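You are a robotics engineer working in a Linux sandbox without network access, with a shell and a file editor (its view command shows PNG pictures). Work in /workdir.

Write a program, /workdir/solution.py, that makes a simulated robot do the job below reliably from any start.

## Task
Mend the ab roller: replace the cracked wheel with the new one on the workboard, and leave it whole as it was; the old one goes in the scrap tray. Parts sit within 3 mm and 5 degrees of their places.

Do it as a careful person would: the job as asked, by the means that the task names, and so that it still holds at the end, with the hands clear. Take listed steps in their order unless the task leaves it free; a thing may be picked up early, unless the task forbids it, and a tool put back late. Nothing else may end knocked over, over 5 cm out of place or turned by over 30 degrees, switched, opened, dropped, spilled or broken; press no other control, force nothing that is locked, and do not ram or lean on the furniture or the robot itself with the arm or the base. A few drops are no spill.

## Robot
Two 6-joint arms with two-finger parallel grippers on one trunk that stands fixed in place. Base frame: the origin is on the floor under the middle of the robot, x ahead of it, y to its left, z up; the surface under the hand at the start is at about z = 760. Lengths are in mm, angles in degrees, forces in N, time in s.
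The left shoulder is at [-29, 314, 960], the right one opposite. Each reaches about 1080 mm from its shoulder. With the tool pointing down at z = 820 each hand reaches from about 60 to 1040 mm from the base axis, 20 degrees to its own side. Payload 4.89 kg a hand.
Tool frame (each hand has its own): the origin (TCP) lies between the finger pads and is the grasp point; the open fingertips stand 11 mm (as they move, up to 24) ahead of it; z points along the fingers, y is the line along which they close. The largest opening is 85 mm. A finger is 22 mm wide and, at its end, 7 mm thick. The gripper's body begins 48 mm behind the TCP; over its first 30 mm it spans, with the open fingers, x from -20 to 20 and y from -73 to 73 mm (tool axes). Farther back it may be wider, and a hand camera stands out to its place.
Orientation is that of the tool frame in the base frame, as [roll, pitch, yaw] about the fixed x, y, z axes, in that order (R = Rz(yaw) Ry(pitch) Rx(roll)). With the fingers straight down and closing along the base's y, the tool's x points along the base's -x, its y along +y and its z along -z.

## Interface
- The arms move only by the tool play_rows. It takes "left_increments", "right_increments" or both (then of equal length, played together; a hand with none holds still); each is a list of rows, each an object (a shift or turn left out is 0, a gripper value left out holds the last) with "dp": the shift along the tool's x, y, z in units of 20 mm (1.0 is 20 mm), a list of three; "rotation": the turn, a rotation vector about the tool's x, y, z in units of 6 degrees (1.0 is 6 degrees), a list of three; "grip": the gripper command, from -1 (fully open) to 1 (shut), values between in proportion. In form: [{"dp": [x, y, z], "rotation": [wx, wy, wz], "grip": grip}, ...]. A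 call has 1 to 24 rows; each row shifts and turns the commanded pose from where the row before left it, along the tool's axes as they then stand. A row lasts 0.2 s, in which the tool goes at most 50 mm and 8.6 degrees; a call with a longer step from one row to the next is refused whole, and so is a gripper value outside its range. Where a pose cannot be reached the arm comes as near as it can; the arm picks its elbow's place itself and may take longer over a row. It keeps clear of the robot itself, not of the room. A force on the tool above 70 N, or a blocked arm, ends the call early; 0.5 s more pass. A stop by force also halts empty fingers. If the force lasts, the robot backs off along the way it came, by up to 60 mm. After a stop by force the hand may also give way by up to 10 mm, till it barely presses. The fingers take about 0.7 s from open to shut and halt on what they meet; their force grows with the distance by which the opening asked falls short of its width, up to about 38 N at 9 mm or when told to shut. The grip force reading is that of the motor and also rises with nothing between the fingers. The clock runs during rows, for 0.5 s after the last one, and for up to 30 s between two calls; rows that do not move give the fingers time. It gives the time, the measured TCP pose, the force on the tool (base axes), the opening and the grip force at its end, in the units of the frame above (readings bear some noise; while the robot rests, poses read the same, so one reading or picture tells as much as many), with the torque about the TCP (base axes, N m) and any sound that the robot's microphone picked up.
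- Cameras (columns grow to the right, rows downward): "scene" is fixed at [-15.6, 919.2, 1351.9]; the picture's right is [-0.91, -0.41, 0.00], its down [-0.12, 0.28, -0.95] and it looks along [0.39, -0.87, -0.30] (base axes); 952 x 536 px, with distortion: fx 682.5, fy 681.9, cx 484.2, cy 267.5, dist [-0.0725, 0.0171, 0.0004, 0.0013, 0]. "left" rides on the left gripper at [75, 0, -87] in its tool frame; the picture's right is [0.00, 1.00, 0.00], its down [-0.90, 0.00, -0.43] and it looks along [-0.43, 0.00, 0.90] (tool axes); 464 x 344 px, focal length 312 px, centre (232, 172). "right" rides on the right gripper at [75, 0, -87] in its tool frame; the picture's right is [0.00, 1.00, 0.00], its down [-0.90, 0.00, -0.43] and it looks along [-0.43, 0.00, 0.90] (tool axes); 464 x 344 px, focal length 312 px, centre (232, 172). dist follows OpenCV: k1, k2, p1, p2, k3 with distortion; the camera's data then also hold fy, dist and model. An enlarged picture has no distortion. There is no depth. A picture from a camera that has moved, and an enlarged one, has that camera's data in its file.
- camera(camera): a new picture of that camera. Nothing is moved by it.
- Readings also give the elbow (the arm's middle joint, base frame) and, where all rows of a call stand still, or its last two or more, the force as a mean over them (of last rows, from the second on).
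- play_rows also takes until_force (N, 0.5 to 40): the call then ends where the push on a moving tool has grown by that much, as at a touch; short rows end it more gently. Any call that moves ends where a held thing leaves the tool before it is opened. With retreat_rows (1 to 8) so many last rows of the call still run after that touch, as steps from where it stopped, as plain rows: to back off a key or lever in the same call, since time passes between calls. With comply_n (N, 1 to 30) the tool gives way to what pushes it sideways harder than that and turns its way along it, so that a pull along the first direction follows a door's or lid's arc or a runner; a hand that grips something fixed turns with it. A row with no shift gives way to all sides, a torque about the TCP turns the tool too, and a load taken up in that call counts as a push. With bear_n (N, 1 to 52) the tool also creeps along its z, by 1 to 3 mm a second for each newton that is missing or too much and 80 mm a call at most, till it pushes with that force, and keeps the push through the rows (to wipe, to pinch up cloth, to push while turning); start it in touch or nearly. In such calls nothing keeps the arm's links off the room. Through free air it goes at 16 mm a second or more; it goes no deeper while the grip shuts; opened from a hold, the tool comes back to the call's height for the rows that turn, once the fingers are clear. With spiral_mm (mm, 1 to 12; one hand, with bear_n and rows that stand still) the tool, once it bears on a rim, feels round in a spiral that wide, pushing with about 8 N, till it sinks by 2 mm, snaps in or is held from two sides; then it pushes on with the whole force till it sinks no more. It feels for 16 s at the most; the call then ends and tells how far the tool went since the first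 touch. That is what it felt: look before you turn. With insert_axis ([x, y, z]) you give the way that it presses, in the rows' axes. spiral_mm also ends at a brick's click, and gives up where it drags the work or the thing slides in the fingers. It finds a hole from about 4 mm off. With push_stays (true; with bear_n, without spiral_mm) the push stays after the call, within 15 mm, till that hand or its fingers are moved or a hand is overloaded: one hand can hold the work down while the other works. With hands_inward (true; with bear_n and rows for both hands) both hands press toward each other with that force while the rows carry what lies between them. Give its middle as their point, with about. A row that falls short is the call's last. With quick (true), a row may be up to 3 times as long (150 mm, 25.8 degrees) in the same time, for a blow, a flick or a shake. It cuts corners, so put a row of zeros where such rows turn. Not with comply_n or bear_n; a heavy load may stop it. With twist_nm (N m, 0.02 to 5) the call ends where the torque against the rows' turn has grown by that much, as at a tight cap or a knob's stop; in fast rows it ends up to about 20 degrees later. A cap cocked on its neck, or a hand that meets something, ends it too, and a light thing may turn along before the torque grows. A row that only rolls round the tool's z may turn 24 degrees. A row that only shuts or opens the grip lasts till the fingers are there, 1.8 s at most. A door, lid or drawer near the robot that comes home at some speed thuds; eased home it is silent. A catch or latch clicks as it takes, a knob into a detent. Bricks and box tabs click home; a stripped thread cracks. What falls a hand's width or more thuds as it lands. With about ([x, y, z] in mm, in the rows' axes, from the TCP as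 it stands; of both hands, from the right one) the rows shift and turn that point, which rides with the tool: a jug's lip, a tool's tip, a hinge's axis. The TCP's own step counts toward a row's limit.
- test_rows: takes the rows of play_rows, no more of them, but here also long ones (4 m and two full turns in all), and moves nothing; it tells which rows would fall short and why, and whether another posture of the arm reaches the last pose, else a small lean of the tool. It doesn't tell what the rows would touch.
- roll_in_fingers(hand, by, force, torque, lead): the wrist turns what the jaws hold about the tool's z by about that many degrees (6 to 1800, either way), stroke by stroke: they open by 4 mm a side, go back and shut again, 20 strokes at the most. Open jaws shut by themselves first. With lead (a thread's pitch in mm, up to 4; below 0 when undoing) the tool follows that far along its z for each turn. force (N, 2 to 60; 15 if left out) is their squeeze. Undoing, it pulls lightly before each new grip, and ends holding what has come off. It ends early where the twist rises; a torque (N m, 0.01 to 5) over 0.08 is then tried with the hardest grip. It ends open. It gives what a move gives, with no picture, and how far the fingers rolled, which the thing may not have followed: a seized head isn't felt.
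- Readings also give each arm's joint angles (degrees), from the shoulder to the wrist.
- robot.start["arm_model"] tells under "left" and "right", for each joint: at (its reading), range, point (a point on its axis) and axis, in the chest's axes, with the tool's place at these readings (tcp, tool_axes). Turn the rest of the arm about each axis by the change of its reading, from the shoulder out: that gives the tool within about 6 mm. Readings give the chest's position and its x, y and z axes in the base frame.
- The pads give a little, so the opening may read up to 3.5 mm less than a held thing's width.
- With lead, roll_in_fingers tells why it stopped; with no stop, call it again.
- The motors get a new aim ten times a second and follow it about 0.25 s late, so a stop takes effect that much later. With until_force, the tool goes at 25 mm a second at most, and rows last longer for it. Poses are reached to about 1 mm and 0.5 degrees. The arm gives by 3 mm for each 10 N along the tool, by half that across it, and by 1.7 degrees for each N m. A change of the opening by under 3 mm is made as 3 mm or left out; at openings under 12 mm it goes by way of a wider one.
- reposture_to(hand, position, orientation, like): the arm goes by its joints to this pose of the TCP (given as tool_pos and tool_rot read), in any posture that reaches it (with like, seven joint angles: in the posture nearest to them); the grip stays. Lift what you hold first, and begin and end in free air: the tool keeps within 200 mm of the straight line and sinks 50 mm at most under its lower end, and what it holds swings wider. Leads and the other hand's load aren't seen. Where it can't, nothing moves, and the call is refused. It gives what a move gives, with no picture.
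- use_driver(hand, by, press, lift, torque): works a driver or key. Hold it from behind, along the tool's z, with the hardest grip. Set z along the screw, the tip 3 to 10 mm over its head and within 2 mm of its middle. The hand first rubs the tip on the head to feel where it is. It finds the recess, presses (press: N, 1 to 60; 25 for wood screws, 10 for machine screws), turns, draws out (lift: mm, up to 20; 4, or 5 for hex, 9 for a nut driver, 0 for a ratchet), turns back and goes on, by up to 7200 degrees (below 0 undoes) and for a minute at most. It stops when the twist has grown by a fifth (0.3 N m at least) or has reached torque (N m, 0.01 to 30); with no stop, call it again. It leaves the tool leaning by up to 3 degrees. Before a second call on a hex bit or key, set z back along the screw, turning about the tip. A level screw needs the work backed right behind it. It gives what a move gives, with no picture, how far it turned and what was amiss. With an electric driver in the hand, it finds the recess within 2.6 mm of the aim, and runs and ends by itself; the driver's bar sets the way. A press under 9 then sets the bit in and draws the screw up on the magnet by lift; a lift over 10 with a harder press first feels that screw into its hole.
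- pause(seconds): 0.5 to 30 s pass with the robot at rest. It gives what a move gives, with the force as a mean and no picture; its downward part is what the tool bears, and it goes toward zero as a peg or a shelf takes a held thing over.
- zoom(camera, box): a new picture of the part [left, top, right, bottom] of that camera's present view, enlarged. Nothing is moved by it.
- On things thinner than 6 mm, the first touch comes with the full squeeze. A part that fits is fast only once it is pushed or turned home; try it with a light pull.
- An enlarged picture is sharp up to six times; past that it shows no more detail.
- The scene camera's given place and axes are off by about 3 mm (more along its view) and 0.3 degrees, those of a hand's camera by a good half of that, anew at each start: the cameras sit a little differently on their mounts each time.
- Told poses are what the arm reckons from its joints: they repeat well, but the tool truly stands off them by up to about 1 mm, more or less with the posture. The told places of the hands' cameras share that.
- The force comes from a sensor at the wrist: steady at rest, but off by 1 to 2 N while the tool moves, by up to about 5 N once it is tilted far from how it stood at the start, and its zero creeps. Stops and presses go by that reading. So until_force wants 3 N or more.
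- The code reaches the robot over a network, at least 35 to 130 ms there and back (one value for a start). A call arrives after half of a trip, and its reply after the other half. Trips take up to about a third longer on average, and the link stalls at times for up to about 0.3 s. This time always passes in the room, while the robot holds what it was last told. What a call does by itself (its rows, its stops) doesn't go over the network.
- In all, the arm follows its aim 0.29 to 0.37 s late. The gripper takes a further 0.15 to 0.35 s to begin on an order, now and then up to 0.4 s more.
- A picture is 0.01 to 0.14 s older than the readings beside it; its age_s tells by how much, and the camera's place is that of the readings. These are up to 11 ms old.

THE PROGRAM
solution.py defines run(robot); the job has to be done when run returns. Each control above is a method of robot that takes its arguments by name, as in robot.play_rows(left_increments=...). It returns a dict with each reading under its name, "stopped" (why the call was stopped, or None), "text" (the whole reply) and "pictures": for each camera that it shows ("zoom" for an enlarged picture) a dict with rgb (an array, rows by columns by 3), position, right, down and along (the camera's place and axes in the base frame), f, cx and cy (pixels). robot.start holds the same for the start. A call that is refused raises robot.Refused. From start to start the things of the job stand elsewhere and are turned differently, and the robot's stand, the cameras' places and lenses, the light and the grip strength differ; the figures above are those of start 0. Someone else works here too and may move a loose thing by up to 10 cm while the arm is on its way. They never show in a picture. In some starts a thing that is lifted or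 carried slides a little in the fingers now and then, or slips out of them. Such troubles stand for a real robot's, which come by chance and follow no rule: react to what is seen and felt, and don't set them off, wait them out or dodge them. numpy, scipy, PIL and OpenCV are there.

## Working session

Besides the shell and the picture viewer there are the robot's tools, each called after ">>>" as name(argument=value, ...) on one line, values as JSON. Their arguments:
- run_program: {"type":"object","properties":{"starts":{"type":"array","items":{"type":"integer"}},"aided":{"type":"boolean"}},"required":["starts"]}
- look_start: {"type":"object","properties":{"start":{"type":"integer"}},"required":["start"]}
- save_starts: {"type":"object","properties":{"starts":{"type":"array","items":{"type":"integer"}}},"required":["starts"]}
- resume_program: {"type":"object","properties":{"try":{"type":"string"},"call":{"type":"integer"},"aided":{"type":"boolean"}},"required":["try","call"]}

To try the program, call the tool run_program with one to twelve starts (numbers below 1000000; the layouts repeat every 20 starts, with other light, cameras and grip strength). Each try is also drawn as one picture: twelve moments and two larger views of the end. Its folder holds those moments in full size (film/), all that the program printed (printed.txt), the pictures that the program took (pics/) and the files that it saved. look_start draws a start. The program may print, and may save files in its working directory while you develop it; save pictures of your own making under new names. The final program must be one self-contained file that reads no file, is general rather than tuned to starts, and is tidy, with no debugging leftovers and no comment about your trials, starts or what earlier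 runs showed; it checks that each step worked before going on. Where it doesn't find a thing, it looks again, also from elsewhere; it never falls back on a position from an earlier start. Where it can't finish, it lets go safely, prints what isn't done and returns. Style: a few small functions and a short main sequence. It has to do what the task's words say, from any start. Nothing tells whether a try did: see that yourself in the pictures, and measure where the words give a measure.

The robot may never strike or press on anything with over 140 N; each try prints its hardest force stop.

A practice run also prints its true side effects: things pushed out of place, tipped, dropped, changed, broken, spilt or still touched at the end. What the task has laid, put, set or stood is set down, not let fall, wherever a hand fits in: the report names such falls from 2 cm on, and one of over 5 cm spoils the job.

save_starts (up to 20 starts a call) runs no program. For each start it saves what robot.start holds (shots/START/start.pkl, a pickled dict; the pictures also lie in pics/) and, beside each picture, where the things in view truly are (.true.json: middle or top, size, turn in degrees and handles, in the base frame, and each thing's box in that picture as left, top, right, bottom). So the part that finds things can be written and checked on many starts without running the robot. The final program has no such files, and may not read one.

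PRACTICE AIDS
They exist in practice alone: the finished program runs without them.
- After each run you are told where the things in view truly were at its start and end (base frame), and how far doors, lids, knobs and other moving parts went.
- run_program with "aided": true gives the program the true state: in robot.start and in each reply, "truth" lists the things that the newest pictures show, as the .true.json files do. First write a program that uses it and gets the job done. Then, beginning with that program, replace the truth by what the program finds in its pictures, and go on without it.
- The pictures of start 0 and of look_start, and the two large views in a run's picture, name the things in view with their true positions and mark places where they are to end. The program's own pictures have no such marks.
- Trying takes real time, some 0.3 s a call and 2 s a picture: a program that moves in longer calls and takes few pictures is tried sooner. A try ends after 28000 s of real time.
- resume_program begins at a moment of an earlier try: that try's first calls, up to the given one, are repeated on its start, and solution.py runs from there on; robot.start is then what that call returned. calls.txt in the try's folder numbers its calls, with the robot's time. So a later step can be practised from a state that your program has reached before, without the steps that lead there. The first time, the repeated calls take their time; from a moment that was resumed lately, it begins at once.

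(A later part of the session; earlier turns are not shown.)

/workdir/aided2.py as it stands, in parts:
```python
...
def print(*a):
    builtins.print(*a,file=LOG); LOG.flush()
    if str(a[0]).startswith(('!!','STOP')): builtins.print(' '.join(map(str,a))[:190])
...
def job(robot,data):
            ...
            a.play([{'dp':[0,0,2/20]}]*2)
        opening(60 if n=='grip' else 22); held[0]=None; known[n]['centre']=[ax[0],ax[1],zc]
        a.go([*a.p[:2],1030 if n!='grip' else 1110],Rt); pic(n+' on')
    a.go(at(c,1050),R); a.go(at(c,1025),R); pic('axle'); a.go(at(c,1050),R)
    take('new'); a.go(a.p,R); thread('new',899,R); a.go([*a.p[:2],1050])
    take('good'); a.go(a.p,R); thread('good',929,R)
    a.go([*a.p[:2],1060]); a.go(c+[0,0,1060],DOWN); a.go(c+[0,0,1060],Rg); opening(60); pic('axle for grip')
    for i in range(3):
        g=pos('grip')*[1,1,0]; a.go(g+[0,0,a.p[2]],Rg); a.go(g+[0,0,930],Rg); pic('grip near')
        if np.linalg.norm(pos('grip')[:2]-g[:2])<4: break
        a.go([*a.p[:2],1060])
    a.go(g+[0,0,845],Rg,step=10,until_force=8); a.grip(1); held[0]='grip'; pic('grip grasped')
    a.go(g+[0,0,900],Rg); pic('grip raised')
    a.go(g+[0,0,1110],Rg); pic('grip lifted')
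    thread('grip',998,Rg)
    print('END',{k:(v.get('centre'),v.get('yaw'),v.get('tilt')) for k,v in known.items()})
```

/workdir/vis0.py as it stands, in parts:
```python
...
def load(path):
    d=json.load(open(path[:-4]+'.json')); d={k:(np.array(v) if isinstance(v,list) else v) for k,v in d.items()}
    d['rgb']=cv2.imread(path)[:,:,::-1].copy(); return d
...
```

>>> run_program(starts=[5,6,7,8,11,12,13,14], aided=true)

```text
start 5: the program ran to its end; ended at 212 s after 157 calls; force stops 0; side effects: none; picture: runs/009_start5/film.png
truly, at the start (base frame, mm): wheel middle [575.0, -120.0, 814.0], turned -76.0 degrees; wheel middle [565.0, -305.0, 929.0], turned -90.0 degrees; roller grip middle [565.0, -305.0, 998.0], turned -90.0 degrees; cracked wheel middle [565.0, -305.0, 899.0], turned -90.0 degrees; scrap top [583.0, 72.0, 778.0], turned -90.0 degrees; roller axle middle [565.0, -305.0, 883.0], turned -90.0 degrees; grey latch tongue middle [723.0, -324.0, 904.0], turned to 0.0 degrees (shut 0.0, open 20.0); A-marked box front latch middle [733.0, -324.0, 911.0], turned to 165.0 degrees (shut 0.0, open 165.0)
truly, at the end (base frame, mm): wheel middle [565.0, -306.0, 899.0], turned -90.0 degrees; wheel middle [564.0, -306.0, 929.0], turned -90.0 degrees; roller grip middle [565.0, -306.0, 998.0], turned -90.0 degrees; cracked wheel middle [583.0, 73.0, 793.0], turned -90.0 degrees; scrap top [583.0, 72.0, 778.0], turned -90.0 degrees; roller axle middle [565.0, -306.0, 883.0], turned -91.0 degrees; grey latch tongue middle [723.0, -324.0, 904.0], turned to 0.0 degrees (shut 0.0, open 20.0); A-marked box front latch middle [733.0, -324.0, 911.0], turned to 165.0 degrees (shut 0.0, open 165.0); workboard middle [595.0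, -165.0, 798.0], turned -90.0 degrees; A-marked box middle [873.0, -324.0, 848.0], turned 0.0 degrees
truly, parts that move: grey latch tongue turns from 0 (shut) to 20 (open) degrees: 0 at the start, 0 to 0 on the way, 0 at the end; A-marked box front latch turns from 0 (shut) to 165 (open) degrees: 165 at the start, 165 to 165 on the way, 165 at the end
!! spiral 22.799999999999955 None
!! then 0.599999999999909
!! MOVED axle [ 566. -305.  883.] -91.0 -> [565.0, -305.0, 887.0] -91.0 0 t 207.5 hand [ 564.9 -304.8 1018.7]
!! MOVED axle [ 565. -305.  887.] -91.0 -> [565.0, -306.0, 883.0] -91.0 0 t 211.8 hand [ 564.6 -305.  1109.6]

start 6: the program ran to its end; ended at 197 s after 164 calls; force stops 0; side effects: none; picture: runs/009_start6/film.png
truly, at the start (base frame, mm): wheel middle [475.0, -70.0, 814.0], turned -76.0 degrees; wheel middle [465.0, -255.0, 929.0], turned -90.0 degrees; roller grip middle [465.0, -255.0, 998.0], turned -90.0 degrees; cracked wheel middle [465.0, -255.0, 899.0], turned -90.0 degrees; scrap top [483.0, 122.0, 778.0], turned -90.0 degrees; roller axle middle [465.0, -255.0, 883.0], turned -90.0 degrees; A-marked box front latch middle [633.0, -273.0, 911.0], turned to 165.0 degrees (shut 0.0, open 165.0); grey latch tongue middle [623.0, -273.0, 904.0], turned to 0.0 degrees (shut 0.0, open 20.0)
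truly, at the end (base frame, mm): wheel middle [466.0, -255.0, 899.0], turned -90.0 degrees; wheel middle [465.0, -255.0, 929.0], turned -90.0 degrees; roller grip middle [465.0, -255.0, 998.0], turned -90.0 degrees; cracked wheel middle [483.0, 122.0, 793.0], turned -90.0 degrees; scrap top [483.0, 122.0, 778.0], turned -90.0 degrees; roller axle middle [465.0, -255.0, 883.0], turned -90.0 degrees; grey latch tongue middle [623.0, -273.0, 904.0], turned to 0.0 degrees (shut 0.0, open 20.0); A-marked box front latch middle [633.0, -273.0, 911.0], turned to 165.0 degrees (shut 0.0, open 165.0); workboard middle [495.0, -115.0, 798.0], turned -90.0 degrees; A-marked box middle [774.0, -273.0, 848.0], turned 0.0 degrees; red gym shorts middle [502.0, 366.0, 790.0], its own corners (two of the hem, then the upper outer ends) [[458.0, 254.0, 785.0], [431.0, 368.0, 761.0], [578.0, 402.0, 762.0], [478.0, 232.0, 767.0]], the middle of its top edge [625.0, 332.0, 776.0], 19% lying open
truly, parts that move: A-marked box front latch turns from 0 (shut) to 165 (open) degrees: 165 at the start, 165 to 165 on the way, 165 at the end; grey latch tongue turns from 0 (shut) to 20 (open) degrees: 0 at the start, 0 to 0 on the way, 0 at the end; kitchen scale tare button slides from 0 (shut) to 2 (open) mm: -0 at the start, -0 to -0 on the way, -0 at the end
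!! slid good lifted [42.4  0.4 16.8] 4
!! slid good carried [41.7  0.8 16.1] 4
!! slid good low [42.2  0.2 16.1] 4
!! DROPPED good lifted [ 476.2 -588.6 1029. ] [476.0, -544.0, 775.0] 0 -90.0
!! lies [476.0, -544.0, 775.0] 0
!! slid good over axle [43.1 -0.1 14. ] 2
!! slid good aimed [42.5  0.6 14.7] 2
!! slid good aimed [43.   0.6 14.5] 2
!! MOVED axle [ 466. -255.  883.] -90.0 -> [465.0, -255.0, 887.0] -90.0 0 t 193.5 hand [ 465.4 -254.4 1019.4]

start 7: the program ran to its end; ended at 188 s after 153 calls; force stops 0; side effects: none; picture: runs/009_start7/film.png
truly, at the start (base frame, mm): wheel middle [475.0, -120.0, 814.0], turned -76.0 degrees; wheel middle [465.0, -305.0, 929.0], turned -90.0 degrees; roller grip middle [465.0, -305.0, 998.0], turned -90.0 degrees; cracked wheel middle [465.0, -305.0, 899.0], turned -90.0 degrees; scrap top [483.0, 72.0, 778.0], turned -90.0 degrees; A-marked box front latch middle [633.0, -324.0, 911.0], turned to 165.0 degrees (shut 0.0, open 165.0); grey latch tongue middle [623.0, -324.0, 904.0], turned to 0.0 degrees (shut 0.0, open 20.0); roller axle middle [465.0, -305.0, 883.0], turned -90.0 degrees
truly, at the end (base frame, mm): wheel middle [465.0, -306.0, 899.0], turned -90.0 degrees; wheel middle [464.0, -305.0, 929.0], turned -90.0 degrees; roller grip middle [464.0, -305.0, 998.0], turned -90.0 degrees; cracked wheel middle [483.0, 72.0, 793.0], turned -90.0 degrees; scrap top [483.0, 72.0, 778.0], turned -90.0 degrees; roller axle middle [464.0, -305.0, 883.0], turned -90.0 degrees; grey latch tongue middle [623.0, -324.0, 904.0], turned to 0.0 degrees (shut 0.0, open 20.0); A-marked box front latch middle [633.0, -324.0, 911.0], turned to 165.0 degrees (shut 0.0, open 165.0); workboard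 middle [495.0, -165.0, 798.0], turned -90.0 degrees; A-marked box middle [773.0, -324.0, 848.0], turned 0.0 degrees; red gym shorts middle [502.0, 316.0, 790.0], its own corners (two of the hem, then the upper outer ends) [[458.0, 203.0, 785.0], [431.0, 318.0, 761.0], [578.0, 352.0, 762.0], [478.0, 182.0, 767.0]], the middle of its top edge [625.0, 281.0, 776.0], 19% lying open
truly, parts that move: A-marked box front latch turns from 0 (shut) to 165 (open) degrees: 165 at the start, 165 to 165 on the way, 165 at the end; grey latch tongue turns from 0 (shut) to 20 (open) degrees: 0 at the start, 0 to 0 on the way, 0 at the end; kitchen scale tare button slides from 0 (shut) to 2 (open) mm: -0 at the start, -0 to -0 on the way, -0 at the end
!! MOVED axle [ 465. -305.  883.] -90.0 -> [464.0, -305.0, 887.0] -90.0 0 t 183.8 hand [ 463.3 -306.6 1019.3]

start 8: the program ran to its end; ended at 206 s after 151 calls; force stops 0; side effects: none; picture: runs/009_start8/film.png
truly, at the start (base frame, mm): wheel middle [525.0, -170.0, 814.0], turned -76.0 degrees; wheel middle [515.0, -355.0, 929.0], turned -90.0 degrees; roller grip middle [515.0, -355.0, 998.0], turned -90.0 degrees; cracked wheel middle [515.0, -355.0, 899.0], turned -90.0 degrees; scrap top [533.0, 22.0, 778.0], turned -90.0 degrees; roller axle middle [515.0, -355.0, 883.0], turned -90.0 degrees; A-marked box front latch middle [683.0, -373.0, 911.0], turned to 165.0 degrees (shut 0.0, open 165.0); grey latch tongue middle [673.0, -373.0, 904.0], turned to 0.0 degrees (shut 0.0, open 20.0)
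truly, at the end (base frame, mm): wheel middle [516.0, -355.0, 899.0], turned -90.0 degrees; wheel middle [516.0, -356.0, 929.0], turned -89.0 degrees; roller grip middle [516.0, -355.0, 998.0], turned -89.0 degrees; cracked wheel middle [534.0, 22.0, 793.0], turned -90.0 degrees; scrap top [533.0, 22.0, 778.0], turned -90.0 degrees; roller axle middle [516.0, -355.0, 883.0], turned -89.0 degrees; grey latch tongue middle [673.0, -373.0, 904.0], turned to 0.0 degrees (shut 0.0, open 20.0); A-marked box front latch middle [683.0, -373.0, 911.0], turned to 165.0 degrees (shut 0.0, open 165.0); workboard middle [545.0, -215.0, 798.0], turned -90.0 degrees; A-marked box middle [824.0, -373.0, 848.0], turned 0.0 degrees
truly, parts that move: A-marked box front latch turns from 0 (shut) to 165 (open) degrees: 165 at the start, 165 to 165 on the way, 165 at the end; grey latch tongue turns from 0 (shut) to 20 (open) degrees: 0 at the start, 0 to 0 on the way, 0 at the end; kitchen scale tare button slides from 0 (shut) to 2 (open) mm: -0 at the start, -0 to -0 on the way, -0 at the end

start 11: the program ran to its end; ended at 193 s after 153 calls; force stops 0; side effects: none; picture: runs/009_start11/film.png
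truly, at the start (base frame, mm): wheel middle [575.0, -70.0, 814.0], turned -76.0 degrees; wheel middle [565.0, -255.0, 929.0], turned -90.0 degrees; roller grip middle [565.0, -255.0, 998.0], turned -90.0 degrees; cracked wheel middle [565.0, -255.0, 899.0], turned -90.0 degrees; scrap top [583.0, 122.0, 778.0], turned -90.0 degrees; roller axle middle [565.0, -255.0, 883.0], turned -90.0 degrees; grey latch tongue middle [723.0, -273.0, 904.0], turned to 0.0 degrees (shut 0.0, open 20.0); A-marked box front latch middle [733.0, -273.0, 911.0], turned to 165.0 degrees (shut 0.0, open 165.0); scrap tray middle [583.0, 122.0, 791.0], turned -90.0 degrees
truly, at the end (base frame, mm): wheel middle [565.0, -256.0, 899.0], turned -90.0 degrees; wheel middle [565.0, -256.0, 929.0], turned -90.0 degrees; roller grip middle [565.0, -256.0, 998.0], turned -90.0 degrees; cracked wheel middle [583.0, 123.0, 793.0], turned -90.0 degrees; scrap top [583.0, 122.0, 778.0], turned -90.0 degrees; roller axle middle [565.0, -256.0, 883.0], turned -89.0 degrees; grey latch tongue middle [723.0, -273.0, 904.0], turned to 0.0 degrees (shut 0.0, open 20.0); A-marked box front latch middle [733.0, -273.0, 911.0], turned to 165.0 degrees (shut 0.0, open 165.0); workboard middle [595.0, -115.0, 798.0], turned -90.0 degrees; A-marked box middle [874.0, -273.0, 848.0], turned 0.0 degrees
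truly, parts that move: grey latch tongue turns from 0 (shut) to 20 (open) degrees: 0 at the start, 0 to 0 on the way, 0 at the end; A-marked box front latch turns from 0 (shut) to 165 (open) degrees: 165 at the start, 165 to 165 on the way, 165 at the end; kitchen scale tare button slides from 0 (shut) to 2 (open) mm: -0 at the start, -0 to -0 on the way, -0 at the end
!! MOVED axle [ 566. -255.  883.] -89.0 -> [565.0, -255.0, 887.0] -89.0 0 t 188.7 hand [ 564.8 -255.3 1019.3]
!! MOVED axle [ 565. -255.  887.] -89.0 -> [565.0, -256.0, 883.0] -89.0 0 t 192.6 hand [ 564.6 -254.9 1109.9]

start 12: the program ran to its end; ended at 188 s after 152 calls; force stops 0; side effects: none; picture: runs/009_start12/film.png
truly, at the start (base frame, mm): wheel middle [625.0, -20.0, 814.0], turned -76.0 degrees; wheel middle [615.0, -205.0, 929.0], turned -90.0 degrees; roller grip middle [615.0, -205.0, 998.0], turned -90.0 degrees; cracked wheel middle [615.0, -205.0, 899.0], turned -90.0 degrees; scrap top [633.0, 172.0, 778.0], turned -90.0 degrees; roller axle middle [615.0, -205.0, 883.0], turned -90.0 degrees; grey latch tongue middle [773.0, -223.0, 904.0], turned to 0.0 degrees (shut 0.0, open 20.0); A-marked box front latch middle [783.0, -223.0, 911.0], turned to 165.0 degrees (shut 0.0, open 165.0)
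truly, at the end (base frame, mm): wheel middle [615.0, -205.0, 899.0], turned -90.0 degrees; wheel middle [616.0, -206.0, 929.0], turned -90.0 degrees; roller grip middle [616.0, -206.0, 998.0], turned -90.0 degrees; cracked wheel middle [633.0, 172.0, 793.0], turned -90.0 degrees; scrap top [633.0, 172.0, 778.0], turned -90.0 degrees; roller axle middle [616.0, -205.0, 883.0], turned -91.0 degrees; grey latch tongue middle [773.0, -223.0, 904.0], turned to 0.0 degrees (shut 0.0, open 20.0); A-marked box front latch middle [783.0, -223.0, 911.0], turned to 165.0 degrees (shut 0.0, open 165.0); workboard middle [645.0, -65.0, 798.0], turned -90.0 degrees; A-marked box middle [924.0, -223.0, 848.0], turned 0.0 degrees
truly, parts that move: grey latch tongue turns from 0 (shut) to 20 (open) degrees: 0 at the start, 0 to 0 on the way, 0 at the end; A-marked box front latch turns from 0 (shut) to 165 (open) degrees: 165 at the start, 165 to 165 on the way, 165 at the end
!! slid old carried [42.   0.  15.3] 0

start 13: the program ran to its end; ended at 191 s after 157 calls; force stops 0; side effects: none; picture: runs/009_start13/film.png
truly, at the start (base frame, mm): wheel middle [625.0, -120.0, 814.0], turned -76.0 degrees; wheel middle [615.0, -305.0, 929.0], turned -90.0 degrees; roller grip middle [615.0, -305.0, 998.0], turned -90.0 degrees; cracked wheel middle [615.0, -305.0, 899.0], turned -90.0 degrees; scrap top [633.0, 72.0, 778.0], turned -90.0 degrees; scrap tray middle [633.0, 72.0, 791.0], turned -90.0 degrees; roller axle middle [615.0, -305.0, 883.0], turned -90.0 degrees
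truly, at the end (base frame, mm): wheel middle [615.0, -306.0, 899.0], turned -90.0 degrees; wheel middle [616.0, -305.0, 929.0], turned -90.0 degrees; roller grip middle [616.0, -306.0, 998.0], turned -90.0 degrees; cracked wheel middle [633.0, 72.0, 793.0], turned -90.0 degrees; scrap top [633.0, 72.0, 778.0], turned -90.0 degrees; roller axle middle [616.0, -306.0, 883.0], turned -90.0 degrees; grey latch tongue middle [773.0, -323.0, 904.0], turned to 0.0 degrees (shut 0.0, open 20.0); A-marked box front latch middle [783.0, -323.0, 911.0], turned to 165.0 degrees (shut 0.0, open 165.0); workboard middle [645.0, -165.0, 798.0], turned -90.0 degrees; A-marked box middle [924.0, -323.0, 848.0], turned 0.0 degrees
truly, parts that move: grey latch tongue turns from 0 (shut) to 20 (open) degrees: 0 at the start, 0 to 0 on the way, 0 at the end; A-marked box front latch turns from 0 (shut) to 165 (open) degrees: 165 at the start, 165 to 165 on the way, 165 at the end; kitchen scale tare button slides from 0 (shut) to 2 (open) mm: -0 at the start, -0 to -0 on the way, -0 at the end
!! MOVED good [ 625. -595.  775.] -90.0 -> [634.0, -677.0, 775.0] -90.0 0 t 125.7 hand [ 624.9 -637.2  835.4]
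!! MOVED axle [ 616. -305.  887.] -90.0 -> [616.0, -306.0, 883.0] -90.0 0 t 191.4 hand [ 615.6 -306.3 1109.8]

start 14: the program ran to its end; ended at 189 s after 152 calls; force stops 0; side effects: none; picture: runs/009_start14/film.png
truly, at the start (base frame, mm): wheel middle [575.0, -20.0, 814.0], turned -76.0 degrees; wheel middle [565.0, -205.0, 929.0], turned -90.0 degrees; roller grip middle [565.0, -205.0, 998.0], turned -90.0 degrees; cracked wheel middle [565.0, -205.0, 899.0], turned -90.0 degrees; scrap top [583.0, 172.0, 778.0], turned -90.0 degrees; roller axle middle [565.0, -205.0, 883.0], turned -90.0 degrees; grey latch tongue middle [723.0, -224.0, 904.0], turned to 0.0 degrees (shut 0.0, open 20.0); A-marked box front latch middle [733.0, -224.0, 911.0], turned to 165.0 degrees (shut 0.0, open 165.0); scrap tray middle [583.0, 172.0, 791.0], turned -90.0 degrees; workboard middle [595.0, -65.0, 798.0], turned -90.0 degrees
truly, at the end (base frame, mm): wheel middle [564.0, -206.0, 899.0], turned -90.0 degrees; wheel middle [565.0, -206.0, 929.0], turned -90.0 degrees; roller grip middle [564.0, -205.0, 998.0], turned -90.0 degrees; cracked wheel middle [583.0, 173.0, 793.0], turned -90.0 degrees; scrap top [583.0, 172.0, 778.0], turned -90.0 degrees; roller axle middle [564.0, -205.0, 883.0], turned -88.0 degrees; grey latch tongue middle [723.0, -224.0, 904.0], turned to 0.0 degrees (shut 0.0, open 20.0); A-marked box front latch middle [733.0, -224.0, 911.0], turned to 165.0 degrees (shut 0.0, open 165.0); workboard middle [595.0, -65.0, 798.0], turned -90.0 degrees; A-marked box middle [873.0, -224.0, 848.0], turned 0.0 degrees
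truly, parts that move: grey latch tongue turns from 0 (shut) to 20 (open) degrees: 0 at the start, 0 to 0 on the way, 0 at the end; A-marked box front latch turns from 0 (shut) to 165 (open) degrees: 165 at the start, 165 to 165 on the way, 165 at the end; kitchen scale tare button slides from 0 (shut) to 2 (open) mm: -0 at the start, -0 to -0 on the way, -0 at the end
!! MOVED axle [ 565. -205.  887.] -88.0 -> [564.0, -205.0, 883.0] -88.0 0 t 188.7 hand [ 564.8 -205.1 1110.2]
```

```bash
cd /workdir; for s in 5 6 7 8 11 12 13 14; do echo == $s; grep -e '^pull \[' -e '^push ' -e 'test pull' -e 'stop:' -e click -e 'threaded to' runs/009_start$s/log.txt | sed 's/np.float64//g; s/[()]//g; s/\.\([0-9]\)[0-9]*/.\1/g' | cut -c1-200 | tr '\n' '|'; echo; done; grep -A8 '!! spiral' runs/009_start5/log.txt | tail -3 | cut -c1-400;  grep -A8 '!! DROPPED' runs/009_start6/log.txt | cut -c1-200
```

```text
== 5
pull [-6.8, -9.7, -13.2, -16.9, -21.2, -0.7]|threaded to 102.8|threaded to 0.6|threaded to 1.1|push [4.2, 1.1, 8.7, 1.0, 13.1, 1.0, 17.7, 0.9, 22.3, 0.9, 26.7, 0.8, 31.0, 0.8, 31.8, -0.1, 36.5, -0.1, 41.2, -0.1, 45.8, -0.1]|test pull [1.0, -0.3, -6.3] 3.2|
== 6
pull [-7.0, -11.0, -0.8]|threaded to 0.5|   stop: go [ 476.5 -588.1 1060. ] stopped in row 9 right hand: the held thing left the tool; the commanded pose is now the measured one [ 476.2 -588.6 1029. ]|threaded to -0.3|threaded to 1.4|push [5.0, 1.5, 9.7, 1.4, 14.6, 1.3, 19.5, 1.2, 22.0, -0.1, 25.9, -0.1, 31.9, -0.1, 36.8, -0.1, 41.9, -0.2, 46.2, -0.2]|test pull [0.0, 0.1, -6.5] 3.5|
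== 7
pull [-7.0, -10.6, -13.7, -17.6, -0.4]|threaded to -0.1|threaded to -0.2|threaded to 1.2|push [5.5, 1.2, 10.3, 1.1, 15.1, 1.1, 20.0, 0.9, 23.2, 0.2, 27.6, 0.2, 31.4, 0.1, 37.3, 0.1, 43.2, 0.1, 45.4, -0.0]|test pull [0.7, 0.0, -5.1] 3.3|
== 8
pull [-8.1, -1.7, -2.2]|threaded to -0.2|threaded to 0.2|threaded to 1.3|push [4.1, 1.3, 8.2, 1.2, 13.5, 1.1, 16.6, 0.1, 21.1, 0.1, 25.5, 0.1, 30.1, 0.1, 34.8, 0.1, 39.4, 0.1, 44.3, 0.1]|test pull [-1.6, 0.6, -6.7] 3.0|
== 11
pull [-8.3, -11.3, -15.4, -0.6]|threaded to 0.3|threaded to 0.8|threaded to 0.9|push [4.0, 0.9, 8.6, 0.9, 13.0, 0.8, 17.1, 0.7, 21.5, 0.6, 24.0, -0.1, 28.5, -0.1, 32.8, -0.1, 37.6, -0.1, 43.0, -0.1, 46.3, -0.1]|test pull [0.5, 0.8, -6.6] 3.4|
== 12
pull [-6.9, -0.5, -0.9]|threaded to -0.7|threaded to 0.6|threaded to 1.0|push [4.7, 0.9, 8.7, 0.8, 12.7, 0.7, 17.1, 0.6, 19.7, -0.1, 23.7, -0.1, 27.8, -0.1, 32.3, -0.1, 35.4, -0.1, 41.0, -0.2, 44.7, -0.2]|test pull [-0.1, 0.4, -6.1] 3.1|
== 13
pull [-7.8, -11.3, -14.7, -0.2]|threaded to 0.3|threaded to 0.0|threaded to 1.1|push [3.4, 1.1, 7.9, 1.1, 12.8, 1.0, 17.0, 1.0, 21.0, 0.9, 25.4, 0.9, 29.6, 0.8, 34.0, 0.7, 36.9, -0.0, 41.6, -0.0, 45.9, -0.0]|test pull [-0.6, -0.4, -6.9] 2.9|
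== 14
pull [-6.3, -12.5, -1.2]|threaded to 0.3|threaded to 0.6|threaded to 1.1|push [4.8, 1.1, 9.3, 1.0, 14.1, 1.1, 18.2, 1.0, 22.2, 0.9, 25.2, 0.0, 29.9, 0.0, 34.6, 0.0, 39.3, 0.0, 43.5, -0.1, 48.1, -0.1]|test pull [-0.4, 0.5, -4.9] 3.2|
right_joint angles: [-7.1, 8.1, 0.0, 113.3, 121.1, 89.9, 83.1]
right_elbow: [120.2, -420.1, 1381.1]
right joints allow a turn about the tool's z of: [90.0, -250.0]
!! DROPPED good lifted [ 476.2 -588.6 1029. ] [476.0, -544.0, 775.0] 0 -90.0
960.0]
chest axes: [[1.0, 0.0, 0.0001], [0.0, 1.0, -0.0001], [-0.0001, 0.0001, 1.0]]
heard: thud
stopped in row 9 (right hand): the held thing left the tool; the commanded pose is now the measured one
!! lies [476.0, -544.0, 775.0] 0
good grasped in hand [41.8  0.1 12.6] tilt 0 yaw -89.0 w 6.0 Fz 0.6 t 138.5
good lifted in hand [42.2  0.1 13.1] tilt 0 yaw -90.0 w 6.0 Fz -2.1 t 141.3
good over axle in hand [43.1 -0.1 14. ] tilt 2 yaw -90.0 w 6.0 Fz -0.8 t 144.5
```

```bash
cd /workdir; python3 -c "import scipy,cv2,numpy;print(scipy.__version__,cv2.__version__,numpy.__version__)"; cat > ds.py <<'E'
import pickle,glob,re,cv2,numpy as np
def runs(pat='runs/00[89]_start*'):
    for d in sorted(glob.glob(pat),key=lambda d:(d.split('_start')[0],int(d.split('_start')[1]))):
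        try: yield int(d.split('_start')[1]),pickle.load(open(d+'/data.pkl','rb'))
        except FileNotFoundError: pass
def sheet(ims,cols,out='pics/m.png',scale=1):
    ims=[cv2.resize(i,None,fx=scale,fy=scale,interpolation=cv2.INTER_AREA) for i in ims]
    while len(ims)%cols: ims.append(np.zeros_like(ims[0]))
    cv2.imwrite(out,np.vstack([np.hstack(ims[i:i+cols]) for i in range(0,len(ims),cols)])[:,:,::-1])
E
python3 - <<'E'
from ds import *
ims=[]
for s,D in runs():
    if s in (1,3,5,8,12,14):
        for lab in ['old near','old carried','axle','good aimed','grip near','grip aimed']:
            im=[d for d in D if d['label']==lab][0]['pic']['rgb'].copy(); cv2.putText(im,f'{s} {lab}',(4,20),0,.7,(255,255,0),2); ims.append(im)
print([d['label'] for d in D])
sheet(ims,6,scale=.7)
E
```

```text
1.16.1 4.12.0 2.3.5
['roller', 'grip grasped', 'grip lifted', 'grip carried', 'grip low', 'grip placed', 'good high', 'good near', 'good grasped', 'good lifted', 'good carried', 'good low', 'good placed', 'old high', 'old near', 'old grasped', 'old lifted', 'old carried', 'old low', 'old placed', 'axle', 'new high', 'new near', 'new grasped', 'new lifted', 'new over axle', 'new aimed', 'new aimed', 'new threaded', 'new on', 'good high', 'good near', 'good grasped', 'good lifted', 'good over axle', 'good aimed', 'good aimed', 'good threaded', 'good on', 'axle for grip', 'grip near', 'grip grasped', 'grip raised', 'grip lifted', 'grip over axle', 'grip aimed', 'grip aimed', 'grip threaded', 'pushed', 'pulled', 'grip on']
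```

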